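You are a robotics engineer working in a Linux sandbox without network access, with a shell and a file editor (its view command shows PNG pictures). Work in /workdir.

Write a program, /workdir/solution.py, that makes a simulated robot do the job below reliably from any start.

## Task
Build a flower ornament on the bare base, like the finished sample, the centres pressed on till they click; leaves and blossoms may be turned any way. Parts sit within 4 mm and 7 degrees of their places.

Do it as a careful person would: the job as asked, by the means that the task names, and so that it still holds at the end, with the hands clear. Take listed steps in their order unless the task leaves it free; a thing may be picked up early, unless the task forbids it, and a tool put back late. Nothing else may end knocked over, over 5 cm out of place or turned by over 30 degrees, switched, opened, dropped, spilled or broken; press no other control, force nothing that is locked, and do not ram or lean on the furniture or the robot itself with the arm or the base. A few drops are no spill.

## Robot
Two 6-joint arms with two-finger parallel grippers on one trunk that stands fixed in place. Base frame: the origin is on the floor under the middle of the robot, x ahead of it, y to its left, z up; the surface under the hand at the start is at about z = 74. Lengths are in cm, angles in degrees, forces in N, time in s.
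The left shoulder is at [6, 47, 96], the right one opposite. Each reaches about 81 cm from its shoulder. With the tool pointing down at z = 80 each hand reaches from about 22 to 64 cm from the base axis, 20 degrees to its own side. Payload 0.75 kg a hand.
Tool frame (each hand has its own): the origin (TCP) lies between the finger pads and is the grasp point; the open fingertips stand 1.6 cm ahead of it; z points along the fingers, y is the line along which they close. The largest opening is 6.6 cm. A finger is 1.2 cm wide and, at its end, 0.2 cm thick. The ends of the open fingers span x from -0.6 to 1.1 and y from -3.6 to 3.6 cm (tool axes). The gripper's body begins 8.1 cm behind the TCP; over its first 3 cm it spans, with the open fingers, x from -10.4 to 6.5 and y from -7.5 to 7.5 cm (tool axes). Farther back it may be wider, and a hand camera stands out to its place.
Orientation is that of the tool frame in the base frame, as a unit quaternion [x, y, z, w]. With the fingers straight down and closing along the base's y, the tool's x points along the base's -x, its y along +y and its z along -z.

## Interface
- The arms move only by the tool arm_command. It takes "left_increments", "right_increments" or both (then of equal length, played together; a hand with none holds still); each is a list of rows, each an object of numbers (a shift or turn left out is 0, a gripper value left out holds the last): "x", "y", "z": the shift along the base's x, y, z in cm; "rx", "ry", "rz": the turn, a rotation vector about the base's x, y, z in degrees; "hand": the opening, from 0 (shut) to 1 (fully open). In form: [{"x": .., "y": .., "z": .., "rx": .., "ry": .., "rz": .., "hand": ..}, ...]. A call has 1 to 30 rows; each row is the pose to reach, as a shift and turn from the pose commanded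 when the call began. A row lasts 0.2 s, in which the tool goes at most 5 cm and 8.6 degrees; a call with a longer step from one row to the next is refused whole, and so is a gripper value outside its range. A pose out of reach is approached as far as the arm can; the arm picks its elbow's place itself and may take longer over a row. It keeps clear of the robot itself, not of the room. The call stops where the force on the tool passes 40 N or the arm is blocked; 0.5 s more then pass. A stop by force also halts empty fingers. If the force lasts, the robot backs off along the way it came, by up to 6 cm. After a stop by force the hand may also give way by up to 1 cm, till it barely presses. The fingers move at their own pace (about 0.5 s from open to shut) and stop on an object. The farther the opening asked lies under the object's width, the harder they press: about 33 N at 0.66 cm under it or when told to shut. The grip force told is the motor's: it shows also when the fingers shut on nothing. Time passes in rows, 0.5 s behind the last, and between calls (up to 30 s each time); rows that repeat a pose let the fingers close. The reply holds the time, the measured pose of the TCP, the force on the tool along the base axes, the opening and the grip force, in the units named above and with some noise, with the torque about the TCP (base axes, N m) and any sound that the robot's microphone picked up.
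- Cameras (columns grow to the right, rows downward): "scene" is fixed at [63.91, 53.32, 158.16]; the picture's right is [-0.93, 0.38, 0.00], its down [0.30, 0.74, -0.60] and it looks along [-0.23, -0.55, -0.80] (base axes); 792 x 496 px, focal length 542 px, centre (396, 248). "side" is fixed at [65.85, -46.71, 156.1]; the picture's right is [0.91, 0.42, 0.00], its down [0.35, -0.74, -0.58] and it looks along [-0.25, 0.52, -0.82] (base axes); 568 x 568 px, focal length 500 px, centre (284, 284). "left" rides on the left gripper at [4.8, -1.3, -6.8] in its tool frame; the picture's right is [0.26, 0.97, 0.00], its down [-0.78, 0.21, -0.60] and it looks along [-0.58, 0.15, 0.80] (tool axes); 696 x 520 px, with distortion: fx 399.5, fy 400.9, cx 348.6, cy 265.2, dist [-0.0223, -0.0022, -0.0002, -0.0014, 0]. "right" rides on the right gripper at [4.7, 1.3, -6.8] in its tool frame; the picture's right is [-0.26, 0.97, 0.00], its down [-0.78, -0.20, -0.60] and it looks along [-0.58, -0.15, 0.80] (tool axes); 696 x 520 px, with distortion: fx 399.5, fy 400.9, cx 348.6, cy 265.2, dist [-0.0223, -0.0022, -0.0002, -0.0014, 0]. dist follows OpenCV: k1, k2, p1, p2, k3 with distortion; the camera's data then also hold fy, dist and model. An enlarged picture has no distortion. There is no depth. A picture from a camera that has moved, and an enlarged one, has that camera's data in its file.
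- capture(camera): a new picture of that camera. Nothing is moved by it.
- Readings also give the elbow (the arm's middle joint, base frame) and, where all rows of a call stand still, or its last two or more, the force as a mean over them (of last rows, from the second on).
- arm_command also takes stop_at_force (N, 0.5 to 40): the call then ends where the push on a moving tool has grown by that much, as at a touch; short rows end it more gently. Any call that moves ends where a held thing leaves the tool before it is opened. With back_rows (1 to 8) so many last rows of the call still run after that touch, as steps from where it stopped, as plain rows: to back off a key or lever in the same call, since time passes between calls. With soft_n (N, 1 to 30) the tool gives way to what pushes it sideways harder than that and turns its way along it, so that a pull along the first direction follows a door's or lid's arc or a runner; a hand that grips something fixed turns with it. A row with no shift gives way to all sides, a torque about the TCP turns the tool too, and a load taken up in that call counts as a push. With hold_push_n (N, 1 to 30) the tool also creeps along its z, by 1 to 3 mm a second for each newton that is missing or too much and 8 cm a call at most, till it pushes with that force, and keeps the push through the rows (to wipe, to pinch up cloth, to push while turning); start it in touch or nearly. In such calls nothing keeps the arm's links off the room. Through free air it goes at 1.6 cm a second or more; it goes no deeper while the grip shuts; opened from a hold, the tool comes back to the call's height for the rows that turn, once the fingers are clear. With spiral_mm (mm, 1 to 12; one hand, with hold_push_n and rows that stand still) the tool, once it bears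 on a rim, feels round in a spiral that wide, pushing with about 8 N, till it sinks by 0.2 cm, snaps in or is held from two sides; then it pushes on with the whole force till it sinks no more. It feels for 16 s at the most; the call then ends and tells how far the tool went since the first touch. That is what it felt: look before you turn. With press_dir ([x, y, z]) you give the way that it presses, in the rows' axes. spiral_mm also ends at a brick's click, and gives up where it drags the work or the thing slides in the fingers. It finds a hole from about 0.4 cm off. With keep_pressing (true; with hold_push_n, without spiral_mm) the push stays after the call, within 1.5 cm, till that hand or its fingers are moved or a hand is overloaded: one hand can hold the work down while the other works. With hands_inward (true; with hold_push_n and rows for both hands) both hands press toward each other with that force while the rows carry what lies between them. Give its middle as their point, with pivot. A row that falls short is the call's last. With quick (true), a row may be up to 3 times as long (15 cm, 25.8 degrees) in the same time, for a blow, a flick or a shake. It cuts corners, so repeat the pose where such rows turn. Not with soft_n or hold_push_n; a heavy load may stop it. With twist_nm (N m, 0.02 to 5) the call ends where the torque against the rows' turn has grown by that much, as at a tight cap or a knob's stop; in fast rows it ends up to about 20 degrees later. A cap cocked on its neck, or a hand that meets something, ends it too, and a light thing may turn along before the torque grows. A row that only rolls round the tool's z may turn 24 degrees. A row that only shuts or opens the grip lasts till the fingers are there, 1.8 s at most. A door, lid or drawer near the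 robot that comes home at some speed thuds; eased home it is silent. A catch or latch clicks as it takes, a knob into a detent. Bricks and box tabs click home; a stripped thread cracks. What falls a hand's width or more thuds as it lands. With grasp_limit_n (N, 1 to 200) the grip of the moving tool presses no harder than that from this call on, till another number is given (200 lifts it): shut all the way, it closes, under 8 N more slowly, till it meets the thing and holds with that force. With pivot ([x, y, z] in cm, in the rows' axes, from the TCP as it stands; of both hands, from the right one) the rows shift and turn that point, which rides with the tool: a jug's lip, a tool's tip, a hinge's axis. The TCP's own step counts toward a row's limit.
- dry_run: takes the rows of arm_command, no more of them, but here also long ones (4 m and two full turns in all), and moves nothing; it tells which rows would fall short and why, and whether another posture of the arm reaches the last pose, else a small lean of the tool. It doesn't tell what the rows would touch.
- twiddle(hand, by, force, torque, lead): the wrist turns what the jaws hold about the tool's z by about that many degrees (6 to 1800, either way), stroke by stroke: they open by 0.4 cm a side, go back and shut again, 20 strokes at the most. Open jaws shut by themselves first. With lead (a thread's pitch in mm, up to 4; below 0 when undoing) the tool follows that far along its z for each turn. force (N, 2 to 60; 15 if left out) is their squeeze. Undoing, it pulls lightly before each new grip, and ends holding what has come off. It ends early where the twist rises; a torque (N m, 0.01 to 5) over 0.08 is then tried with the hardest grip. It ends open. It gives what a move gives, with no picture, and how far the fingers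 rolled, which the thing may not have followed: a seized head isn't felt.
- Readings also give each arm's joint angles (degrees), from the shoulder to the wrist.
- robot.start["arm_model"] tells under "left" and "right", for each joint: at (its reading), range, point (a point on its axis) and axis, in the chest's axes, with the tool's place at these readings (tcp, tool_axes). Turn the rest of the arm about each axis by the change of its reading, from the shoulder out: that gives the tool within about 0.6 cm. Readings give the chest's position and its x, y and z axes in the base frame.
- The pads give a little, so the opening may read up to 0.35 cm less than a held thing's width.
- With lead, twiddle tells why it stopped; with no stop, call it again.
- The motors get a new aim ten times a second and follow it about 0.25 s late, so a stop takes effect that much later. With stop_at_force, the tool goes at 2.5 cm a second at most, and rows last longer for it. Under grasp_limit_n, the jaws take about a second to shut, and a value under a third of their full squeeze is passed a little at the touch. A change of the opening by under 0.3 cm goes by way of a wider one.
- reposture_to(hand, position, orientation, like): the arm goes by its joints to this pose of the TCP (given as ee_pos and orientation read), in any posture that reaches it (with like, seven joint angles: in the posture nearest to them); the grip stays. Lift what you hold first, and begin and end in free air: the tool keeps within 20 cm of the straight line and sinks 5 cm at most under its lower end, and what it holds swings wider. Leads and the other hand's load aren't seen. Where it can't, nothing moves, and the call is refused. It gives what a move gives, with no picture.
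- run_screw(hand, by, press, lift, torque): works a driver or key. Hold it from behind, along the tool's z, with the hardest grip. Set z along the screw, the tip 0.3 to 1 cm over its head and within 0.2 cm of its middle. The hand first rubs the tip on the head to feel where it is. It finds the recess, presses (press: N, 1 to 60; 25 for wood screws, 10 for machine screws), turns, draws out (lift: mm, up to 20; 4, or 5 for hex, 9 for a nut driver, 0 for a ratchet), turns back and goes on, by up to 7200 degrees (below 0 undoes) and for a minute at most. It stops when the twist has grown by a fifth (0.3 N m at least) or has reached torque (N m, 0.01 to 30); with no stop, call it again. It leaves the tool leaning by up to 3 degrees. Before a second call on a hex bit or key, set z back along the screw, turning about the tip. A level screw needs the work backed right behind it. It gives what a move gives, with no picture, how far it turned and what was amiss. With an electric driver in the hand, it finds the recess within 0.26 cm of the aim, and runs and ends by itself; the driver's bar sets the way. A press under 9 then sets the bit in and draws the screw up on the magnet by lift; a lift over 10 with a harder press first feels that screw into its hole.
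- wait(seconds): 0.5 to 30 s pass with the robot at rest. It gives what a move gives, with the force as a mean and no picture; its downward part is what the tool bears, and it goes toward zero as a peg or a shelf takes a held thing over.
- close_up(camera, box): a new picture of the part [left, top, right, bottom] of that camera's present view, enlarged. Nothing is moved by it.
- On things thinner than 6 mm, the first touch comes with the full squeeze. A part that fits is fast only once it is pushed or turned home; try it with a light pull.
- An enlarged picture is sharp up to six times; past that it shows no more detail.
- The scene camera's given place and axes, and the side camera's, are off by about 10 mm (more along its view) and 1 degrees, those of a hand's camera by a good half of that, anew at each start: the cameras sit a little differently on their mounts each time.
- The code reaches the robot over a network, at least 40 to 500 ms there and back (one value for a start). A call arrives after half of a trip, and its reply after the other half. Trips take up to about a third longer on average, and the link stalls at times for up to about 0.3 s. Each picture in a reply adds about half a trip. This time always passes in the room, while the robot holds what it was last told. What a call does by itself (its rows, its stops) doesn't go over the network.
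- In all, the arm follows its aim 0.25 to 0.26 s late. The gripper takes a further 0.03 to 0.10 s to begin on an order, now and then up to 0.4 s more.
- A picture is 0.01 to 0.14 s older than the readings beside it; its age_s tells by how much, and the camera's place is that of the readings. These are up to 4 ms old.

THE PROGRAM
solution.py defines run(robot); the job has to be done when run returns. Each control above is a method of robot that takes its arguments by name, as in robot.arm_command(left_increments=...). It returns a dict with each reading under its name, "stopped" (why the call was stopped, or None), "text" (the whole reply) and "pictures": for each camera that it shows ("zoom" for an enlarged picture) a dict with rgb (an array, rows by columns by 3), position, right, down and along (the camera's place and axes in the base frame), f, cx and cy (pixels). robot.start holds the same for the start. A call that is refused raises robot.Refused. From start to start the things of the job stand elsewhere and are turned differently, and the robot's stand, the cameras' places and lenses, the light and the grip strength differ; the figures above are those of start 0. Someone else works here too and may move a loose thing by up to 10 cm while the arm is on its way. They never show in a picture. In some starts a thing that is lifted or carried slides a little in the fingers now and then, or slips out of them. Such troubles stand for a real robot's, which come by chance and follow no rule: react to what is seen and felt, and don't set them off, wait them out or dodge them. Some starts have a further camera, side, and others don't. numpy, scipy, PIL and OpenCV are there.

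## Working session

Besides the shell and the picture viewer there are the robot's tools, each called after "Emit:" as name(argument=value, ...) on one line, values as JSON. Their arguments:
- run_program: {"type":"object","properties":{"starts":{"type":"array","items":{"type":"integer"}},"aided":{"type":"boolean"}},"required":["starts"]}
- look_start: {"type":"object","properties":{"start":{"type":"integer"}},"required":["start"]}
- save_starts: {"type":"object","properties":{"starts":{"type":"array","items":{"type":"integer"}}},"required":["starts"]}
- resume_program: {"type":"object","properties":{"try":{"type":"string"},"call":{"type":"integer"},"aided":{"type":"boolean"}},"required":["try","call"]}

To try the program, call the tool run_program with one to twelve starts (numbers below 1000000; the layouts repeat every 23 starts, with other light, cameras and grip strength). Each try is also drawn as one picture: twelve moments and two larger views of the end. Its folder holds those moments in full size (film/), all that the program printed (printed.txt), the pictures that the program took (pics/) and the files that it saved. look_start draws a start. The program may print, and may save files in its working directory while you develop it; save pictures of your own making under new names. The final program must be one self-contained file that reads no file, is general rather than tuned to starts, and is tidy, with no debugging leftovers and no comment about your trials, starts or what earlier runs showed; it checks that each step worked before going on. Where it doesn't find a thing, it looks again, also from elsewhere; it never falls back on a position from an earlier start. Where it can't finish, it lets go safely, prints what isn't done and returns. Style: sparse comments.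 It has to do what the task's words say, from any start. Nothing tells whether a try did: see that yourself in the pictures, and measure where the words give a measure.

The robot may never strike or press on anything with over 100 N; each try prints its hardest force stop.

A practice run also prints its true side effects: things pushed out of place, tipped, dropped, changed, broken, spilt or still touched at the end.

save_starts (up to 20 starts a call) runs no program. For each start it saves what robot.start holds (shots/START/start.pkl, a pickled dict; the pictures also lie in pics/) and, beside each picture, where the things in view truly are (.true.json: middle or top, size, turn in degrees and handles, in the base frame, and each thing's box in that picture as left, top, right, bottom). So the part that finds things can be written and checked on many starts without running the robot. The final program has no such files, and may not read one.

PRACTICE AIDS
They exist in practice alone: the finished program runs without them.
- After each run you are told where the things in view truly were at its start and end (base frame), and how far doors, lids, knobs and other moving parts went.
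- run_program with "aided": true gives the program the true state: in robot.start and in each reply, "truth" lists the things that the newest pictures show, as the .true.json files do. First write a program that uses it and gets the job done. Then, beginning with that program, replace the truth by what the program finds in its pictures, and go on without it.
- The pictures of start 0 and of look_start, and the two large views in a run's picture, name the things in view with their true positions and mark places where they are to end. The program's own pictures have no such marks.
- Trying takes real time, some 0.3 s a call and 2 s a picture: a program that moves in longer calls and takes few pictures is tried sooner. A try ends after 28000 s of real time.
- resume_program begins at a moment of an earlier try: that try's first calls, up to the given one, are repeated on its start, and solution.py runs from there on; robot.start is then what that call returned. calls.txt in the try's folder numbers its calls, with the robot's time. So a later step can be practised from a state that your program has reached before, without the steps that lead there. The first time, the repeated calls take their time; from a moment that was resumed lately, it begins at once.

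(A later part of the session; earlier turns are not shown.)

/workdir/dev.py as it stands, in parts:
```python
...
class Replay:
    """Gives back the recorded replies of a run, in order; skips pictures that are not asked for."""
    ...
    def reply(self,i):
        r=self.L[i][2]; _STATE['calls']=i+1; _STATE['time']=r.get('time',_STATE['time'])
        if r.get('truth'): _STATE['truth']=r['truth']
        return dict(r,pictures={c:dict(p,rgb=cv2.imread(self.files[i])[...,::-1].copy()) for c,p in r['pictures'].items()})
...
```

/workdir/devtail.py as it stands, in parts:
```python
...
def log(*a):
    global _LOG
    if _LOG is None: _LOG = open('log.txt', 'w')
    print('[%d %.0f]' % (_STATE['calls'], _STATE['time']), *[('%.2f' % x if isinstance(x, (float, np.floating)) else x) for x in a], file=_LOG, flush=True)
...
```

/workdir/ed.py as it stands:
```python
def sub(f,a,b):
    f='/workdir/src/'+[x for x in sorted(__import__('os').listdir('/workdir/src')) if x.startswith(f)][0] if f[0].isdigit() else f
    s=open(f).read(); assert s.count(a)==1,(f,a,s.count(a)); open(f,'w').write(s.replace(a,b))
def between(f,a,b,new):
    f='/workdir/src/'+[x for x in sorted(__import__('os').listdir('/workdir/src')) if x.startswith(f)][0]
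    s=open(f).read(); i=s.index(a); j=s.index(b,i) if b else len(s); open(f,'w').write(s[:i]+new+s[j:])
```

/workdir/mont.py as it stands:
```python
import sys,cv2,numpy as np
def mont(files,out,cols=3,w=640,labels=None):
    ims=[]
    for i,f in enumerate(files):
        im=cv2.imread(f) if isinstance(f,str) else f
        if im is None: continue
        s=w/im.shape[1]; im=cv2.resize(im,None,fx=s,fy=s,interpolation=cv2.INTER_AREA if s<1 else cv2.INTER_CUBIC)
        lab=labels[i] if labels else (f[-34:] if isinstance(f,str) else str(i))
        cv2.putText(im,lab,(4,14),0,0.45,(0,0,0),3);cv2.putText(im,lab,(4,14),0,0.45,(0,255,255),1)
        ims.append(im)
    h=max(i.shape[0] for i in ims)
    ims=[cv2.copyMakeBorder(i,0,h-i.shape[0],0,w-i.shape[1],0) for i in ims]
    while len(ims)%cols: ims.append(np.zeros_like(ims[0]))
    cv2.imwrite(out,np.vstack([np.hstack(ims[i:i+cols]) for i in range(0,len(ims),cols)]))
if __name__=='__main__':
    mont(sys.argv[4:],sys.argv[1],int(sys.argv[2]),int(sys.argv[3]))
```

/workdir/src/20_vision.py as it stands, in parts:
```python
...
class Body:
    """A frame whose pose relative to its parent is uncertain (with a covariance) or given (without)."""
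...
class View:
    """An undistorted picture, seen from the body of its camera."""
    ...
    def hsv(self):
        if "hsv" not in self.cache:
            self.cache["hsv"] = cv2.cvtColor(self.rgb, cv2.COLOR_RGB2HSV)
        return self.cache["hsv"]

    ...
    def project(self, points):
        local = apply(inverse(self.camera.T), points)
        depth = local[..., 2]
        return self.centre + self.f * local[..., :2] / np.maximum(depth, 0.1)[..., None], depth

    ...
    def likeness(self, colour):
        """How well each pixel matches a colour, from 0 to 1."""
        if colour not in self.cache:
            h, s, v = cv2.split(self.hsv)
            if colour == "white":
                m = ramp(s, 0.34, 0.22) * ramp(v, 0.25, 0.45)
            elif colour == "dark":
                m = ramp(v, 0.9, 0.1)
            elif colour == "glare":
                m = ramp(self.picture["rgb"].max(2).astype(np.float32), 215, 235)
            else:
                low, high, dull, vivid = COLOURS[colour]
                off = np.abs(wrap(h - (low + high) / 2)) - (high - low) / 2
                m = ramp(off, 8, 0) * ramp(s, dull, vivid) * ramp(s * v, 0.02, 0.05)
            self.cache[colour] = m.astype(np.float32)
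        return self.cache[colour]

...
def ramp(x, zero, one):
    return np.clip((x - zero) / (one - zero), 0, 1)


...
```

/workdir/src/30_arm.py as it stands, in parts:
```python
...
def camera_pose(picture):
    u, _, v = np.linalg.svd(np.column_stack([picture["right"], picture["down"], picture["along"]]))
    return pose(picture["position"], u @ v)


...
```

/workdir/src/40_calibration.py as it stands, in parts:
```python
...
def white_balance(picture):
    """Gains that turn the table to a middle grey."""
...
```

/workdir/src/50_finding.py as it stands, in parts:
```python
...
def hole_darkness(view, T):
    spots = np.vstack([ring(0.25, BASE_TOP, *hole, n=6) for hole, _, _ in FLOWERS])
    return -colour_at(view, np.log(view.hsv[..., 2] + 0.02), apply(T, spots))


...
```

```bash
cd /workdir && cat src/70_handling.py; cat dev.py; cat t13.py; cat t3.py
```

```text
# ---------------------------------------------------------------- taking a part

def forget(bench, part, why, fell=True):
    """Strikes out a part that is not where it was taken to be, and gives the failure to raise."""
    bench.last_seen = part.middle * [1, 1, 0] + TABLE * UP
    bench.parts.remove(part)
    if fell or part.length:
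        bench.falls.append((part.sort, bench.last_seen))
    for arm in bench.arms:
        arm.held = None if arm.held is part else arm.held
    return Failed(f"{part} {why}")


def locate(bench, arm, part, radius, earlier=()):
    """Fits a part that is not held to a new picture of the hand camera."""
    view, before = bench.look(arm), part.middle
    if radius:
        scan(view, part, radius, all_turns(part))
    matches = fit([(view, part)], (0.5, 0.3, 0.2, 0.12, 0.08, 0.05), earlier)
    share, length = agreement(view, part)
    log("  locate", part.kind, part.T[:3, 3], heading(part.T[:3, 0]), share, length, likelihood(view, part), "lean", angle_between(part.T[:3, 2], UP), "anchor", difference(arm.anchor.prior, arm.anchor.T)[:3])  #D
    show("locate", view, [part])  #D
    if share < 0.55 or length < 2 * part.shape.radius ** 0.5 or (part.kind == "centre" and radius and likelihood(view, part) < 0.55):
        bench.misses.append((part.sort, before))
        raise forget(bench, part, "is not where it was taken to be", fell=False)
    view.cache.clear()
    return matches


def unsettle(part, play):
    """Lets the next fit move a held part in the fingers by about so many cm."""
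    part.assume(part.local, doubt(play, (15 * play, 15 * play, 40 * play), apply(inverse(part.local), PAD)))


def check_hold(bench, arm):
    """Measures how the held part sits in the fingers, seeking it farther and farther from where it sat."""
    part, before = arm.held, arm.held.local
    if not arm.holding:
        raise forget(bench, part, "is not in the fingers")
    view, found = bench.look(arm), []
    for play, radius in ((0.1, 0), (0.25, 0.75), (0.6, 1.8)):
        part.local = before
        unsettle(part, play)
        if radius:
            scan(view, part, radius, np.arange(-60, 61, 10) * (1 if part.kind == "leaf" else 0.4) if PERIOD[part.kind] else (0,))
        fit([(view, part)], (1.5 * play, play, 0.15, 0.08, 0.05))
        found.append((agreement(view, part)[0] - 0.15 * play, part.local))
        if found[-1][0] > 0.85:
            break
    share, part.local = max(found, key=lambda pair: pair[0])
    log("  hold", arm.opening, difference(before, part.local) * [1, 1, 1, 57, 57, 57], np.array([f[0] for f in found]))  #D
    show("hold", view, [part])  #D
    if share < 0.4:
        part.local = before
        raise Failed(f"{part} does not sit in the fingers as it should")


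def seize(arm, part, inside):
    """Lowers the open fingers round a part and shuts them; inside is the tool's pose in the part's frame."""
    goal, opening = inverse(arm.bias) @ part.T @ inside, arm.opening
    arm.settle(shifted(goal, 1.6 * UP), PAD, 0.3, 1.0, tries=2)
    arm.slide(goal, step=0.4)
    arm.settle(goal, PAD, 0.25, 0.15, tries=2)
    log("  at part", apply(goal, PAD) - apply(arm.T, PAD))  #D
    if part.kind == "leaf":  # its pointed shape shoots out of a hard grip that is askew
        arm.grip(0, 4)
        if not (2.1 < arm.opening < 2.6 or arm.opening > 5.5):
            log("  askew", arm.opening)  #D
            arm.grip(opening)
            arm.slide(shifted(arm.T, 3 * UP))
            raise Failed(f"{part} did not come to rest between the fingers")
    arm.grip(0, 18 if part.kind == "leaf" else 200)
    local = inverse(arm.bias @ arm.T) @ part.T
    arm.held, arm.width, part.parent, part.fallen = part, arm.opening, arm.frame, False
    part.local = shifted(local, [0, inverse(inside)[1, 3] - local[1, 3], 0])
    arm.bodies()


def take(bench, arm, part, hold, tilt):
    inside, width = grasp(part, hold, tilt)
    opening, planned = opening_for(width), part.T
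    room = bench.room(arm, opening, [part], alone=True)
    lookout = lookout_over(room, planned @ inside)
    bench.make_way(arm, [lookout, arm.kin.solve(planned @ inside)])
    bench.travel(arm, lookout, opening)
    part.unsure(0.8)
    matches = locate(bench, arm, part, 2.5)
    change, joints = difference(planned @ inside, part.T @ inside), arm.kin.solve(part.T @ inside)
    if np.linalg.norm(change * [1, 1, 1, 4, 4, 4]) > 1.8 or joints is None or room.clearance(joints, working=True) < -0.15:
        raise Failed(f"{part} lies otherwise than planned")
    arm.slide(shifted(inverse(arm.bias) @ part.T @ inside, 2.2 * UP), rest=2)
    locate(bench, arm, part, 0, matches)
    bench.failed_holds[part.sort, arm, hold] += 1
    seize(arm, part, inside)
    arm.slide(shifted(arm.T, (4.6 if part.length else 2.5) * UP), step=0.6)
    check_hold(bench, arm)
    bench.failed_holds[part.sort, arm, hold] -= 1


# ---------------------------------------------------------------- lining a part up with its seat

def loosen(bodies):
    """Lets the next fit find anew how these parts lean on the base or on each other."""
    for body in bodies:
        if isinstance(body, Part):
            body.assume(body.local, doubt(0.04, (1.5, 1.5, 3)))


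class Sighting:
    """Views of a held part and of its seat, fitted together."""

    def __init__(self, bench, arm, seat):
        self.bench, self.arm, self.seat, self.part = bench, arm, seat, arm.held
        self.matches, self.lines, self.eyes, self.stands = [], [], [], []
        self.fixed = {name: Body(camera.T, doubt(0.3, 0.05)) for name, camera in bench.fixed.items()}
        self.targets = own_bodies(bench, seat) + [bench.base] * (seat.on is bench.base)
        unsettle(self.part, 0.1)
        loosen(self.targets)

    @property
    def mouth(self):
        return apply(self.seat.T, self.seat.travel * UP)

    def frame(self):
        own = apply(self.part.T, self.part.shape.cloud)
        return np.vstack([own, self.mouth + corners(np.array([-3.5, -3.5, -5.5]), np.array([3.5, 3.5, 1]))])

    def promise(self, camera, blockers):
        """From 0 to 1, how much a camera at this pose would show of the part and the seat where they meet."""
        view = View(dict(rgb=np.zeros((300, 400, 0)), f=260, cx=200, cy=150), Body(camera), np.ones(3), blockers)
        view.camera.local = camera @ pose(R=swing(UP, apply(inverse(camera), self.mouth)))
        view.f = 12 * np.linalg.norm(camera[:3, 3] - self.mouth)
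        lengths = []
        for bodies, around in (([self.part], self.part.T[:3, 3]), (self.targets, self.mouth)):
            points = np.vstack([outline(view, body, 3.0)[0] for body in bodies])
            lengths.append(0.25 * np.sum(np.linalg.norm(points - around, axis=1) < 3.4))
        return min(1.0, min(lengths) / 5)

    def look(self, eye):
        """Adds a view to the fit, if it shows both the part and the seat as they should be."""
        view = self.bench.look(eye, None if eye is self.arm else self.frame())
        view.camera = self.fixed.get(eye, view.camera)
        held = Twin(self.part)
        movable = {b.origin: b.local for body in [held, view.camera] + self.targets for b in body.chain()}
        slack = (0.8, 0.5, 0.32, 0.2, 0.12, 0.08, 0.05)[eye in self.eyes:]
        matches = fit([(view, body) for body in [held] + self.targets], slack, self.matches)
        shares, lengths = np.transpose([agreement(view, body) for body in self.targets])
        part_seen, seat_seen = agreement(view, held)[0] > 0.45, shares @ lengths > max(2.5, 0.55 * lengths.sum())
        lower_end = np.prod(agreement(view, held, held.T[:3, 3]))
        show("sight", view, [held] + self.targets)  #D
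        rep = (np.array(agreement(view, held)), lower_end, shares, lengths)  #D
        view.cache.clear()
        if part_seen and seat_seen:
            self.matches += matches
        else:
            for body, local in movable.items():
                body.local = local
        if part_seen and seat_seen and lower_end > 1.5:
            self.lines.append(unit(self.mouth - view.camera.T[:3, 3]))
            self.eyes += [eye] * (eye not in self.eyes)
        log("  sight", getattr(eye, "hand", eye), *rep, part_seen and seat_seen, "off", self.offset(), "hand", difference(self.part.prior, self.part.local) * [1, 1, 1, 57, 57, 57], "lean", np.degrees(self.seat.T[:2, 2]))  #D
        return part_seen and seat_seen

    @staticmethod
    def vagueness(lines):
        """How ill these lines of sight fix a level offset: 1 for two at right angles, more for worse."""
        lines = [line for i, line in enumerate(lines) if all(angle_between(line, other) > 8 for other in lines[:i])]
        grip = sum((np.eye(3) - np.outer(line, line) for line in lines), 0.01 * np.eye(3))
        return np.linalg.eigvalsh(np.linalg.inv(grip)[:2, :2])[-1]

    def watcher_posture(self):
        """Where the other hand's camera adds most to what has been seen."""
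        bench, mouth, found = self.bench, self.mouth, []
        watcher = bench.other(self.arm)
        lowered = self.arm.kin.solve(shifted(self.arm.T, self.seat.T[:3, 3] - self.part.T[:3, 3]), self.arm.joints)
        room = bench.room(watcher, other_also_at=[q for q in [lowered] if q is not None])
        postures = [watcher.joints]
        for side, rise, far in itertools.product(range(-60, 61, 15), (14, 26, 38, 50), (22, 30, 40)):
            azimuth = radial(watcher, mouth) + side
            place = mouth + far * (np.sin(np.radians(rise)) * UP - np.cos(np.radians(rise)) * toward(azimuth))
            R = tool_axes(azimuth - 0.3 * side, 66 - rise)
            postures.append(watcher.kin.solve(pose(place - R @ watcher.mount[:3, 3], R)))
        for joints in postures:
            comfort = ease(watcher.kin, joints, 0)
            if comfort > NEVER:
                camera = watcher.kin.forward(joints) @ watcher.mount
                seen, far = in_sight(camera, np.array([mouth, self.part.T[:3, 3]]))
                line = unit(mouth - camera[:3, 3])
                new = all(angle_between(line, mouth - stand) > 10 for stand in self.stands)
                if new and seen.all() and camera[2, 3] > TABLE + 12 and room.clearance(joints) > 2.5:
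                    gain = np.log(self.vagueness(self.lines + [line])) if self.lines else 0.0
                    found.append((0.5 * comfort - gain - far[0] / 60 - 0.4 * np.abs(joints - watcher.joints).max(), joints, camera))
        blockers = [b for b in bench.blockers() if b.parent is not watcher.frame and b.shape is not LINK]
        found = sorted(found, key=lambda way: -way[0])[:25]
        found = [(value + 2.5 * self.promise(camera, blockers), joints) for value, joints, camera in found]
        for _, joints in sorted(found, key=lambda way: -way[0])[:4]:
            if room.route(watcher.joints, joints) is not None:
                return joints

    def gather(self):
        """Looks till the part's offset from its seat is known in both level directions."""
        bench, watcher = self.bench, self.bench.other(self.arm)
        self.look(self.arm)
        for name, camera in self.fixed.items():
            if self.promise(camera.T, bench.blockers()) > 0.7:
                self.look(name)
        for _ in range(3):
            joints = self.watcher_posture() if self.vagueness(self.lines) > 2.5 else None
            if joints is None:
                break
            if np.abs(joints - watcher.joints).max() > 0.01:
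                bench.travel(watcher, joints)
            self.stands.append((watcher.T @ watcher.mount)[:3, 3])
            self.look(watcher)
        if not self.lines:
            raise Failed(f"{self.part} could not be seen against its seat")

    def again(self):
        """Looks once more from the same places, for the part may have shifted in the fingers; tells whether it was seen."""
        self.matches = [m for m in self.matches if m["body"].origin is not self.part]
        unsettle(self.part, 0.12)
        return any([self.look(eye) for eye in self.eyes])

    def offset(self):
        """Where the part is now, in the seat's frame."""
        self.arm.bodies()
        return apply(inverse(self.seat.T), self.part.T[:3, 3])


# ---------------------------------------------------------------- putting a part on

class Insertion(Sighting):
    """Brings a held part down on its seat at a given turn, learning how far from its aim the arm lands."""

    def __init__(self, bench, arm, seat, yaw):
        super().__init__(bench, arm, seat)
        self.yaw, self.trim, self.gain = yaw, np.zeros(3), 0.85

    def goal(self, height):
        """The tool's pose, by the readings, that holds the part in line with its seat and so far over it."""
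        return inverse(self.arm.bias) @ self.seat.T @ pose(height * UP, yawed(self.yaw)) @ inverse(self.part.local)

    def dip(self, top, bottom, rise=True, aside=np.zeros(3)):
        """Gives the height over the seat that the part comes down to."""
        goal, end = shifted(self.goal(bottom), aside), self.part.local[:3, 3]
        self.arm.descend(shifted(goal, self.trim), top - bottom, rise)
        if not self.arm.holding:
            raise Failed(f"{self.part} has slipped out")
        if bottom > self.seat.rim:
            miss = apply(goal, end) - apply(self.arm.T, end)
            self.trim, self.gain = np.clip(self.trim + self.gain * miss, -0.7, 0.7), 0.55
        log("  dip", bottom - self.seat.rim, self.offset() - self.seat.rim * UP, "trim", self.trim, self.arm.force)  #D
        return self.offset()[2]

    def enter(self):
        """Dips the part, more and more to the sides, till it goes in over the rim; it hovers to be looked at before each dip."""
        rim = self.seat.rim
        self.dip(self.seat.travel + 1.55, self.seat.travel + 0.65)
        for attempt in range(7):
            if not self.again():
                return False
            self.dip(rim + 1.25 if attempt else self.seat.travel + 1.25, rim + 0.5)
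            if self.dip(rim + 0.8, rim - 0.5, aside=0.025 * attempt * (attempt > 1) * toward(137 * attempt)) < rim - 0.28:
                return True
            self.dip(rim + 1.4, rim + 0.6)
        return False

    def lower(self):
        """Slides the part down in short goes, so that it is not forced where it sticks; gives the height that is left."""
        height = self.offset()[2]
        for _ in range(6):
            before, height = height, self.dip(height, max(-0.25, height - 1.2), rise=False)
            if height < 0.15 or height > before - 0.1:
                break
        return height

    def straighten(self):
        """Brings the stem under the held part upright."""
        stem = self.seat.host
        if stem is not self.bench.base:
            stem.local = stem.seat.local @ pose(R=yawed(heading(stem.local[:3, 0])))
            way = (self.seat.T[:3, 3] - apply(self.seat.T, self.offset())) * [1, 1, 0]
            self.arm.settle(shifted(self.arm.T, way), self.part.local[:3, 3], 0.25, 0.4, tries=2)
            log("  straighten", way)  #D

    def run(self):
        """Tells whether the part is on its seat or, having slipped out over it, may be."""
        self.arm.heard = ""
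        try:
            self.gather()
            if not self.enter() or self.lower() > self.seat.rim - 0.4:
                return False
            if self.seat.kind == "centre":
                self.arm.press((7, 11))
            self.straighten()
            return True
        except Failed as error:
            log("FAILED in insertion", error)  #D
            print(f"Trying again: {error}.")
            self.arm.rest()
            return not self.arm.holding


def release(arm, host, local, lift):
    """Opens the fingers and draws them up; the part stays at this pose on its host."""
    part = arm.held
    arm.grip(opening_for(max(arm.opening, arm.width) + 0.1))
    arm.held, part.parent, part.local, part.score = None, host, local, 1.0
    arm.slide(shifted(arm.T, lift * UP), step=0.6)


def inspect(bench, eyes, part, seat, least):
    """How far over its seat a part sits that has been let go; least is how well it has to show there."""
    bodies, seated, views = list(dict.fromkeys([part] + own_bodies(bench, seat))), part.local, []
    frame = apply(seat.T, corners(np.array([-4, -4, -5]), np.array([4, 4, 2 + (part.length or 0)])))
    for some in (eyes, [name for name in bench.fixed if name not in eyes]):
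        part.local = seated
        loosen(bodies)
        part.assume(seated, doubt((0.05, 0.05, 0.3), (2, 2, 6)))
        views += [bench.look(eye, frame) for eye in some]
        for view in views:
            view.camera = view.camera if view.camera.parent else Body(view.camera.T, doubt(0.3, 0.05))
        fit([(view, body) for view in views for body in bodies + [bench.base] * (seat.on is bench.base)], (0.5, 0.3, 0.2, 0.12, 0.08, 0.05))
        (share, length), height = mean_agreement(views, part), difference(seated, part.local)[2]
        log("  inspect", share, length, height, "lean", np.degrees(part.T[:2, 2]), np.degrees(seat.T[:2, 2]), np.ravel([agreement(view, part) for view in views]))  #D
        if share > 0.6 and length > 3 and height < 0.25:
            break
    for view in views: show("inspect", view, bodies)  #D
    if share < least and length > 3:
        raise forget(bench, part, "did not stay on its seat")
    return height


def push_home(arm, centre):
    """Presses on the top of a centre with shut fingertips."""
    arm.grip(0)
    R = arm.T[:3, :3]
    tip = FINGER_ENDS[np.argmin(FINGER_ENDS @ R[2])]
    goal = pose(apply(inverse(arm.bias) @ centre.T, 2 * centre.shape.middle) - R @ tip, R)
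    arm.settle(shifted(goal, 0.7 * UP), tip, 0.12, 0.3)
    log("  push", apply(goal, tip) - apply(arm.T, tip))  #D
    arm.slide(shifted(goal, -0.1 * UP), step=0.3)
    arm.press((5, 9, 14, 20))
    arm.slide(shifted(arm.T, 2 * UP), step=0.6)


def hover(bench, arm, seat):
    """Carries the held part over a seat; gives the turn at which it is to go on."""
    part = arm.held
    room = bench.room(arm, opening_for(arm.opening), [part] + own_bodies(bench, seat), alone=True)
    value, yaw = placement(room, inverse(part.local), seat)
    if value < NEVER:
        raise Failed(f"{part} can't be put on as it is held")
    seated = seat.T @ pose(R=yawed(yaw)) @ inverse(part.local)
    above = arm.kin.solve(shifted(seated, (seat.travel + 1.6) * UP))
    bench.make_way(arm, [above, arm.kin.solve(seated)])
    bench.travel(arm, above)
    check_hold(bench, arm)
    return yaw


def put(bench, arm, seat):
    """Puts the held part on a seat and lets go; tells whether it is fast there."""
    part = arm.held
    for _ in range(4):
        yaw = hover(bench, arm, seat)
        if seat.on is None:
            arm.descend(seat.T @ pose(-0.2 * UP, yawed(yaw)) @ inverse(part.local), 1.8, rise=False)
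            arm.bodies()
            release(arm, None, on_table(part.T), 2.5)
            return False
        insertion = Insertion(bench, arm, seat, yaw)
        if insertion.run():
            slipped, inside, eyes = not arm.holding, inverse(part.local), list(dict.fromkeys([arm] + insertion.eyes[-1:]))
            release(arm, seat.host, seat.local @ pose(R=yawed(yaw)), seat.travel + 2)
            height = inspect(bench, eyes, part, seat, 0.5 if slipped else 0.3)
            for _ in range(3):
                if seat.kind == "centre" and not arm.clicked:
                    push_home(arm, part)
                    height = inspect(bench, eyes, part, seat, 0.3)
            if seat.kind == "centre" or height < 0.35:
                part.local = shifted(part.local, -height * UP)
                return seat.kind != "centre" or arm.clicked
            seize(arm, part, inside)
        arm.slide(insertion.goal(seat.travel + 1.6), step=0.6)
    raise Failed(f"{part} did not go on")


def put_down(bench, arm):
    """Lays the held part on a free spot of the table, as flat as the hand allows, and leaves it to be found anew."""
    part, options = arm.held, []
    room = bench.room(arm, opening_for(arm.opening), [part], alone=True)
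    for spot, side, tilt in itertools.product(free_spots(bench, part), (0, -40, 40), range(-40, 56, 4)):
        T = resting(part.shape, spot, tool_axes(radial(arm, spot) + side, tilt) @ part.local[:3, :3])
        tool = T @ inverse(part.local)
        value = min(merit(room, shifted(tool, up * UP)) for up in (0.2, 2.5))
        if value > NEVER:
            options.append((value - 8 * apply(T, part.shape.middle)[2], tool))
    if not options:
        raise Failed(f"there is no place to put {part} down")
    tool = max(options, key=lambda option: option[0])[1]
    bench.travel(arm, arm.kin.solve(shifted(tool, 2.5 * UP)))
    arm.descend(tool, 2.5, rise=False)
    arm.bodies()
    release(arm, None, part.T, 3)
    forget(bench, part, "was put down")
import glob,json,pickle,sys,os
exec(''.join(open(f).read() for f in sorted(glob.glob('/workdir/src/*.py'))))
if 'run' not in globals(): run=None
exec(open('/workdir/devtail.py').read())
_LOG=sys.stdout
from mont import mont
def truth(s):
    T={}
    for k in (s%23,s%23+23):
      for f in glob.glob(f'/workdir/shots/{k}/pics/*.true.json'):
        for t in json.load(open(f))['things']: T[(t['name'],tuple(t['centre']))]=t
    return list(T.values())
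def tbase(s):
    t=[t for t in truth(s) if 'base' in t['name']][0]; return pose(t['centre'][:2]+[74],yawed(t['yaw']))
def u8(im): return np.clip(im*255,0,255).astype(np.uint8)[...,::-1].copy()
def records(d):
    f=open(d+'/rec.pkl','rb'); S=pickle.load(f); L=[]
    while True:
        try: L.append(pickle.load(f))
        except Exception: return S,L
class Replay:
    """Gives back the recorded replies of a run, in order; skips pictures that are not asked for."""
    class Refused(Exception): pass
    def __init__(self,d):
        self.d=d; self.start,self.L=records(d); self.i=0
        F=sorted(glob.glob(d+'/pics/*_zoom.png'),key=lambda f:int(os.path.basename(f).split('_')[0]))
        self.files=dict(zip([i for i,l in enumerate(self.L) if l[0]=='close_up'],F))
    def reply(self,i):
        r=self.L[i][2]; _STATE['calls']=i+1; _STATE['time']=r.get('time',_STATE['time'])
        if r.get('truth'): _STATE['truth']=r['truth']
        return dict(r,pictures={c:dict(p,rgb=cv2.imread(self.files[i])[...,::-1].copy()) for c,p in r['pictures'].items()})
    def __getattr__(self,name):
        def call(**kw):
            while self.L[self.i][0]!=name or self.L[self.i][1].get('camera')!=kw.get('camera'):
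                assert self.L[self.i][0]=='close_up',(self.i,self.L[self.i][0],name)
                self.i+=1
            self.i+=1
            return self.reply(self.i-1)
        return call
class Mock:
    class Refused(Exception): pass
    def __init__(self,s): self.start=pickle.load(open(f'/workdir/shots/{s}/start.pkl','rb'))
def plot(series,w=620,h=400,title=''):
    im=np.full((h,w,3),255,np.uint8); Y=np.concatenate([np.ravel(s) for s in series]); lo,hi=Y.min()-1e-6,Y.max()+1e-6; cols=[(0,0,0),(0,0,220),(0,160,0),(220,0,0),(0,180,220),(200,0,200),(180,180,0),(120,120,120)]
    st=10**np.floor(np.log10((hi-lo)/2))
    for g in np.arange(np.ceil(lo/st)*st,hi,st):
        y=int(h-10-(g-lo)/(hi-lo)*(h-30)); cv2.line(im,(0,y),(w,y),(225,225,225)); cv2.putText(im,'%g'%round(g,4),(2,y),0,.35,(0,0,0))
    for s,c in zip(series,cols):
        p=np.column_stack([np.linspace(30,w-5,len(s)),h-10-(np.array(s)-lo)/(hi-lo)*(h-30)]).astype(np.int32); cv2.polylines(im,[p],False,c,1,cv2.LINE_AA)
        for u in p: cv2.circle(im,tuple(u.tolist()),2,c,-1)
    cv2.putText(im,title,(60,14),0,.5,(0,0,0)); return im
def quiet():
    global _LOG,show
    _LOG=open('/dev/null','w'); show=lambda *a:None
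class Stop(BaseException): pass
def upto(d,n):
    """Replays a run of the same code up to a call; gives the bench and the job."""
    R=Replay('runs/'+d); reply=R.reply
    def limited(i):
        if i>=n: raise Stop
        return reply(i)
    R.reply=limited
    global _LOG,show
    keep=_LOG,show; quiet()
    b=Bench(R); j=None
    try: b.survey(); j=Job(b); j.build()
    except Stop: pass
    _LOG,show=keep
    return b,j
def why(room,q,working=False):
    tool=room.arm.kin.forward(q); local=apply(inverse(tool),room.balls[:,:3]); out=np.maximum(np.abs(local-room.middle)-room.half,0)
    g=np.sqrt((out*out).sum(2))-room.balls[:,3]-room.pad[:,None]; i,k=np.unravel_index(np.argmin(g),g.shape)
    fl=room.over(apply(tool,room.corners)).reshape(-1,8).min(1)-room.pad
    return 'clear %.2f box %d gap %.2f ball %s floor box %d %.2f'%(room.clearance(q,working),i,g.min(),room.balls[k].round(1),8+np.argmin(fl[8:]),fl[8:].min())
from t3 import *
import dev
dev.quiet()
class FakeJob(Job):
    def move(self,part,way):
        pl=Planner(self.bench,part,way.to); ins,w=pl.grasp(way.hold,way.tilt); yaw=placement(pl.room(way.arm,w,way.to),ins,way.to)[1]
        self.out.append('%s%s%d@%d:%.1f%s'%(part.kind[0],way.arm.hand[0].upper(),way.tilt,way.hold[0],way.merit,'' if way.to in self.seats else '>'))
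        part.parent=way.to.host; part.local=way.to.local@pose(R=yawed(yaw)); part.handy=True
        if way.to in self.seats: part.seat,way.to.part=way.to,part
    def candidates(self,seat):
        P=[p for p in self.bench.parts if seat.takes(p)]
        if not P:
            p=Part(seat.kind,seat.colour,seat.length,seat.local); p.parent=seat.host; p.seat=seat; seat.part=p; self.bench.parts.append(p)
        return P
if __name__=='__main__':
  for s in map(int,sys.argv[1:]):
    b=fake(s); t=time.time(); j=FakeJob(b); j.troubles=(); j.out=[]; j.build()
    print(s,'%.0fs'%(time.time()-t),' '.join(o for o in j.out if '>' in o or float(o.split(':')[1].rstrip('>'))<-2.5),'LEFT',[(str(p),p.T[:2,3].round().tolist()) for p in b.parts if p.seat is None and any(x.part is None and x.takes(p) and (x.after is None or x.after.part) for x in j.seats)],flush=True)
from dev import *
import time,os
def fake(s):
    b=Bench(Mock(s)); b.set_base(tbase(s)); n={'shortest':9.6,'short':11.6,'tall':13.6,'tallest':15.6}
    for a in b.arms:
        q=rest_posture(a); a.q=q; a.read=a.kin.forward(q)
    for t in truth(s):
        w=t['name'].split(); T=pose(t['centre'][:2]+[74],yawed(t['yaw']))
        if 'stem' in w: b.parts.append(Part('stem','green',n[w[0]],shifted(T,FOOT*UP)))
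        for k in ('blossom','leaf','heart','centre'):
            if k in w and t['centre'][2]<76: b.parts.append(Part(k,{'leaf':'green','centre':'yellow'}.get(k,w[0]),None,T))
    b.place_rack([p for p in b.parts if p.length])
    p=b.lenses['scene']; v=View(p,Body(camera_pose(p)),b.gain['scene'])
    G=[max((G,G@pose(R=yawed(180))),key=lambda G:bloom(v,G)) for G in slab_guesses(v)]; G=[g for g in G if g[0,3]>62 and abs(g[1,3])<30]
    if G: b.sample=ornament(G[0])
    d='runs/013_start%d/survey.pkl'%s
    if os.path.exists(d):
        for k,c,l,T,sc in pickle.load(open(d,'rb'))['parts']:
            if k=='centre' and sc>0.55 and T[1,3]>-15 and not b.rivals((k,c,None),T[:3,3]): b.parts.append(Part(k,c,None,T))
    return b
```

```bash
cd /workdir && cat devtail.py | head -80; cat t20.py; grep -n "locate blossom" runs/022_start22/log.txt | head -20; grep -n "locate stem" runs/022_start11/log.txt | head -20
```

```text
# ---- development only
import pickle, time, traceback
np.set_printoptions(precision=2, suppress=True, linewidth=200)
_LOG = None
_STATE = dict(calls=0, time=0.0, pic=0)
def log(*a):
    global _LOG
    if _LOG is None: _LOG = open('log.txt', 'w')
    print('[%d %.0f]' % (_STATE['calls'], _STATE['time']), *[('%.2f' % x if isinstance(x, (float, np.floating)) else x) for x in a], file=_LOG, flush=True)
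def draw(view, bodies, scale=1):
    im = np.clip(view.picture['rgb'] * view.gain * 255, 0, 255).astype(np.uint8)[..., ::-1].copy()
    if scale != 1: im = cv2.resize(im, None, fx=scale, fy=scale, interpolation=cv2.INTER_CUBIC)
    for b in bodies:
        P, uv, n, h = outline(view, b, 5.0)
        for u, k in zip(uv, h): cv2.circle(im, tuple(np.round(((u + .5) * scale - .5) * 16).astype(int).tolist()), 13, (0, 255, 255) if k else (255, 255, 0), -1, cv2.LINE_AA, 4)
    return im
def show(tag, view, bodies):
    import os
    os.makedirs('dbg', exist_ok=True)
    _STATE['pic'] += 1
    cv2.imwrite('dbg/%04d_%03d_%s.jpg' % (_STATE['calls'], _STATE['pic'], tag), draw(view, bodies), [1, 88])
class Recorder:
    def __init__(self, robot):
        self._r, self.start, self.Refused = robot, robot.start, robot.Refused
        self._f = open('rec.pkl', 'wb'); pickle.dump(robot.start, self._f)
    def __getattr__(self, name):
        def call(**kw):
            r = getattr(self._r, name)(**kw)
            _STATE['calls'] += 1; _STATE['time'] = r.get('time', _STATE['time']); _STATE['last'] = r
            if r.get('truth'): _STATE['truth'] = r['truth']
            slim = dict(r, pictures={k: dict(p, rgb=None) for k, p in r.get('pictures', {}).items()})
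            pickle.dump((name, kw, slim), self._f); self._f.flush()
            return r
        return call
_run = run
def run(robot):
    t = time.process_time()
    try: _run(Recorder(robot))
    except Exception: log(traceback.format_exc()); print(traceback.format_exc()[-600:])
    log('cpu', time.process_time() - t)
from dev import *
import collections
H=collections.defaultdict(list)
for d in sorted(glob.glob('runs/02[0-3]_*')):
    R=Replay(d); G={n:white_balance(p) for n,p in R.start['pictures'].items()}
    tr=None; n=0
    for i,(name,kw,r) in enumerate(R.L):
        if name!='close_up' or not r.get('truth') or i%3: continue
        T=[t for t in r['truth'] if ('blossom' in t['name'] or 'heart' in t['name']) and 'white' not in t['name']]
        if not T: continue
        p=R.reply(i)['pictures']['zoom']; v=View(p,Body(camera_pose(p)),G[kw['camera']])
        for t in T:
            c=t['name'].split()[0]; uv,depth=v.project(np.array(t['centre']))
            rad=2.8*v.f/max(depth,1)
            if not v.inside(uv,rad*0.7) or depth<3 or rad<18: continue
            x0,y0=np.maximum(uv-rad,0).astype(int); x1,y1=(uv+rad).astype(int)
            h,s,val=v.hsv[y0:y1,x0:x1].reshape(-1,3).T
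            mid=(COLOURS[c][0]+COLOURS[c][1])/2
            m=(np.abs(wrap(h-mid))<45)&(s>COLOURS[c][2]+0.05)&(val>0.2)
            if m.mean()>0.2: H[c,d].append((mid+np.median(wrap(h[m]-mid)),np.median(s[m])))
for c in ('purple','pink','blue','red','orange'):
    print(c,COLOURS[c])
    print('  ',' | '.join('%s %d-%d s%.2f'%(d.split('start')[1],*np.percentile(np.array(v)[:,0],[10,90]),np.percentile(np.array(v)[:,1],10)) for (cc,d),v in H.items() if cc==c and len(v)>3))
348:[267 524]   locate blossom [ 61.45 -33.75  74.07] -17.59 0.95 19.77 0.95 lean 0.77 anchor [-0.03  0.   -0.02]
349:[269 528]   locate blossom [ 61.49 -33.75  74.06] -17.61 0.95 19.44 0.95 lean 0.79 anchor [-0.05 -0.   -0.08]
436:[389 745]   locate blossom [30.41  0.08 74.01] -27.95 0.85 19.39 0.85 lean 0.04 anchor [-0.    0.01  0.07]
437:[391 748]   locate blossom [30.45  0.07 74.01] -27.90 0.84 19.10 0.84 lean 0.04 anchor [-0.02  0.01  0.04]
537:[525 976]   locate blossom [ 50.26 -30.94  73.98] 29.15 0.54 19.40 0.54 lean 0.19 anchor [0.   0.   0.02]
546:[577 1048]   locate blossom [ 50.18 -31.07  74.01] 29.18 0.50 19.54 0.50 lean 0.16 anchor [-0.02 -0.01  0.01]
599:[691 1234]   locate blossom [ 30.92 -19.34  74.  ] -21.13 0.95 18.97 0.95 lean 0.34 anchor [-0.03  0.02 -0.06]
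600:[693 1238]   locate blossom [ 30.91 -19.37  74.  ] -21.11 0.96 18.79 0.96 lean 0.44 anchor [-0.05  0.02 -0.09]
188:[118 245]   locate stem [43.07 15.62 74.8 ] -0.00 1.00 15.44 0.80 lean 0.07 anchor [-0.16  0.01 -0.16]
189:[120 249]   locate stem [43.07 15.58 74.79] -0.00 0.86 12.51 0.56 lean 0.07 anchor [-0.17  0.01 -0.16]
337:[299 541]   locate stem [37.42 15.65 74.8 ] 0.00 0.99 17.56 0.74 lean 0.26 anchor [-0.09 -0.02 -0.02]
338:[301 544]   locate stem [37.39 15.63 74.8 ] 0.00 0.87 15.37 0.57 lean 0.29 anchor [-0.08 -0.02 -0.01]
530:[528 900]   locate stem [53.7  14.25 74.78] -0.00 0.88 20.10 0.65 lean 0.09 anchor [-0.25  0.02 -0.11]
531:[530 904]   locate stem [53.69 14.24 74.78] -0.00 0.48 12.41 0.22 lean 0.05 anchor [-0.27  0.02 -0.12]
538:[550 950]   locate stem [53.64 14.23 74.87] -0.00 0.88 20.59 0.67 lean 0.09 anchor [-0.32  0.02 -0.17]
539:[552 954]   locate stem [53.66 14.24 74.87] -0.00 0.51 12.28 0.23 lean 0.07 anchor [-0.33  0.02 -0.17]
546:[571 996]   locate stem [53.69 14.21 74.87] -0.00 0.90 20.32 0.67 lean 0.06 anchor [-0.32  0.02 -0.16]
547:[573 1000]   locate stem [53.67 14.22 74.86] -0.00 0.45 12.77 0.21 lean 0.09 anchor [-0.33  0.02 -0.17]
554:[592 1041]   locate stem [53.67 14.22 74.87] 0.00 0.88 20.33 0.65 lean 0.12 anchor [-0.33  0.02 -0.17]
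555:[594 1045]   locate stem [53.65 14.21 74.87] -0.00 0.47 12.58 0.22 lean 0.12 anchor [-0.35  0.02 -0.18]
562:[613 1086]   locate stem [53.69 14.23 74.87] 0.00 0.89 20.73 0.68 lean 0.10 anchor [-0.32  0.02 -0.17]
563:[615 1091]   locate stem [53.68 14.23 74.87] -0.00 0.47 12.15 0.21 lean 0.08 anchor [-0.34  0.02 -0.18]
570:[634 1131]   locate stem [53.7  14.24 74.87] -0.00 0.89 20.73 0.67 lean 0.10 anchor [-0.32  0.02 -0.17]
571:[636 1136]   locate stem [53.68 14.23 74.86] -0.00 0.47 12.12 0.21 lean 0.10 anchor [-0.34  0.02 -0.18]
578:[655 1176]   locate stem [48.09 14.59 74.83] -0.00 0.92 21.78 0.64 lean 0.35 anchor [-0.14 -0.   -0.07]
579:[657 1179]   locate stem [48.09 14.61 74.83] -0.00 0.58 14.90 0.28 lean 0.35 anchor [-0.15 -0.   -0.08]
672:[786 1401]   locate stem [53.62 14.33 74.86] 0.00 0.94 19.21 0.66 lean 0.06 anchor [-0.43  0.   -0.06]
673:[788 1404]   locate stem [53.6  14.33 74.86] -0.00 0.32 11.66 0.13 lean 0.19 anchor [-0.44  0.   -0.07]
```

```bash
cd /workdir && cat > t21.py <<'E'
from dev import *
R=Replay('runs/022_start22'); G={n:white_balance(p) for n,p in R.start['pictures'].items()}
ims=[]
for i in (524,576):
    name,kw,r=R.L[i]; p=R.reply(i)['pictures']['zoom']; v=View(p,Body(camera_pose(p)),G[kw['camera']])
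    print(kw, G[kw['camera']])
    uv=v.project(np.array([50.26,-30.94,75]))[0]
    for dx,dy in ((30,0),(-30,0),(0,25),(0,-25),(20,20),(-20,-20)):
        x,y=(uv+[dx,dy]).astype(int); raw=p['rgb'][y-2:y+3,x-2:x+3].mean((0,1))
        plain=cv2.cvtColor(np.float32(raw*v.gain)[None,None],cv2.COLOR_RGB2HSV)[0,0]
        print(raw.round(), v.hsv[y,x], plain)
    ims.append(p['rgb'][...,::-1])
cv2.imwrite('o.png',np.hstack(ims))
E
python3 t21.py
```

```text
{'camera': 'right', 'box': [0, 0, 696, 520]} [0.55 0.62 0.72]
[255. 222. 235.] [323.76   0.21   0.72] [243.12   0.19   0.67]
[255. 204. 225.] [323.31   0.3    0.72] [261.23   0.22   0.64]
[53. 23. 46.] [287.77   0.56   0.13] [287.33   0.56   0.13]
[170. 121. 155.] [270.17   0.33   0.45] [269.32   0.33   0.44]
[255. 217. 228.] [327.36   0.22   0.72] [249.9    0.19   0.65]
[79. 52. 82.] [263.65   0.45   0.23] [264.67   0.45   0.23]
{'camera': 'right', 'box': [0, 0, 696, 520]} [0.55 0.62 0.72]
[255. 186. 222.] [321.15   0.37   0.72] [272.16   0.28   0.63]
[175. 118. 146.] [282.33   0.3    0.4 ] [281.29   0.31   0.41]
[241. 171. 202.] [323.45   0.38   0.68] [278.73   0.27   0.57]
[245. 171. 206.] [321.41   0.39   0.68] [279.03   0.29   0.58]
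[243. 173. 210.] [319.6    0.38   0.69] [274.98   0.29   0.6 ]
[228. 160. 197.] [305.34   0.33   0.58] [275.35   0.31   0.56]
```

View /workdir/o.png

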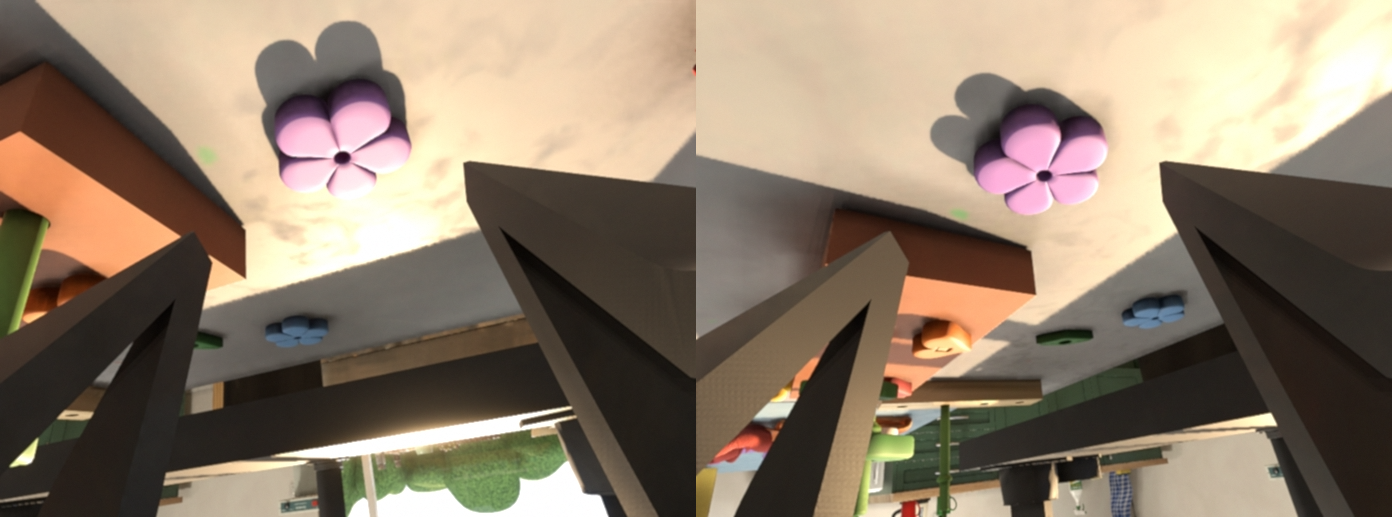

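```bash
cd /workdir && cp -r src old/src_023 && cat ed.py && cat > e1.py <<'E'
from ed import *
between('20','''    @property
    def rgb(self):''','''    @property
    def feature(self):''','''    def balanced(self, burnt):
        """Without the colour cast, which glare has lost already; burnt: so has each channel that is at its limit."""
        raw = self.picture["rgb"].astype(np.float32)
        glare = np.maximum(ramp(raw.min(2, keepdims=True), 200, 250), burnt * ramp(raw, 246, 254))
        return cv2.GaussianBlur(raw * (self.gain + (self.gain.max() - self.gain) * glare), (0, 0), 0.8)

    @property
    def rgb(self):
        if "rgb" not in self.cache:
            self.cache["rgb"] = self.balanced(False)
        return self.cache["rgb"]

    @property
    def hsv(self):
        """Hue, saturation and value, each for both readings of the burnt channels."""
        if "hsv" not in self.cache:
            self.cache["hsv"] = np.stack([cv2.split(cv2.cvtColor(rgb, cv2.COLOR_RGB2HSV)) for rgb in (self.rgb, self.balanced(True))], 1)
        return self.cache["hsv"]

''')
sub('20','h, s, v = cv2.split(self.hsv)','h, s, v = self.hsv')
sub('20','''ramp(self.picture["rgb"].max(2).astype(np.float32), 215, 235)''','''ramp(self.picture["rgb"].max(2)[None].astype(np.float32), 215, 235)''')
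sub('20','''m = ramp(off, 8, 0) * ramp(s, dull, vivid)''','''m = ramp(off, 8 + 30 * ramp(v, 0.3, 0.15) * (colour == "green"), 0) * ramp(s, dull, vivid)''')
sub('20','self.cache[colour] = m.astype(np.float32)','self.cache[colour] = m.max(0).astype(np.float32)')
sub('50','np.log(view.hsv[..., 2] + 0.02)','np.log(view.rgb.max(2) + 0.02)')
E
python3 e1.py; grep -n "hsv" src/*.py; sed -n '/def balanced/,/def project/p' src/20_vision.py
```

```text
def sub(f,a,b):
    f='/workdir/src/'+[x for x in sorted(__import__('os').listdir('/workdir/src')) if x.startswith(f)][0] if f[0].isdigit() else f
    s=open(f).read(); assert s.count(a)==1,(f,a,s.count(a)); open(f,'w').write(s.replace(a,b))
def between(f,a,b,new):
    f='/workdir/src/'+[x for x in sorted(__import__('os').listdir('/workdir/src')) if x.startswith(f)][0]
    s=open(f).read(); i=s.index(a); j=s.index(b,i) if b else len(s); open(f,'w').write(s[:i]+new+s[j:])
src/20_vision.py:72:    def hsv(self):
src/20_vision.py:74:        if "hsv" not in self.cache:
src/20_vision.py:75:            self.cache["hsv"] = np.stack([cv2.split(cv2.cvtColor(rgb, cv2.COLOR_RGB2HSV)) for rgb in (self.rgb, self.balanced(True))], 1)
src/20_vision.py:76:        return self.cache["hsv"]
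src/20_vision.py:105:            h, s, v = self.hsv
    def balanced(self, burnt):
        """Without the colour cast, which glare has lost already; burnt: so has each channel that is at its limit."""
        raw = self.picture["rgb"].astype(np.float32)
        glare = np.maximum(ramp(raw.min(2, keepdims=True), 200, 250), burnt * ramp(raw, 246, 254))
        return cv2.GaussianBlur(raw * (self.gain + (self.gain.max() - self.gain) * glare), (0, 0), 0.8)

    @property
    def rgb(self):
        if "rgb" not in self.cache:
            self.cache["rgb"] = self.balanced(False)
        return self.cache["rgb"]

    @property
    def hsv(self):
        """Hue, saturation and value, each for both readings of the burnt channels."""
        if "hsv" not in self.cache:
            self.cache["hsv"] = np.stack([cv2.split(cv2.cvtColor(rgb, cv2.COLOR_RGB2HSV)) for rgb in (self.rgb, self.balanced(True))], 1)
        return self.cache["hsv"]

    @property
    def feature(self):
        """Brightness and two colour contrasts, in which edges are sought."""
        if "feature" not in self.cache:
            r, g, b = cv2.split(np.sqrt(self.rgb + 0.02))
            self.cache["feature"] = cv2.merge([(r + g + b) / 3, 1.3 * (r - g), 0.9 * (g - b)])
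        return self.cache["feature"]

    def project(self, points):
```

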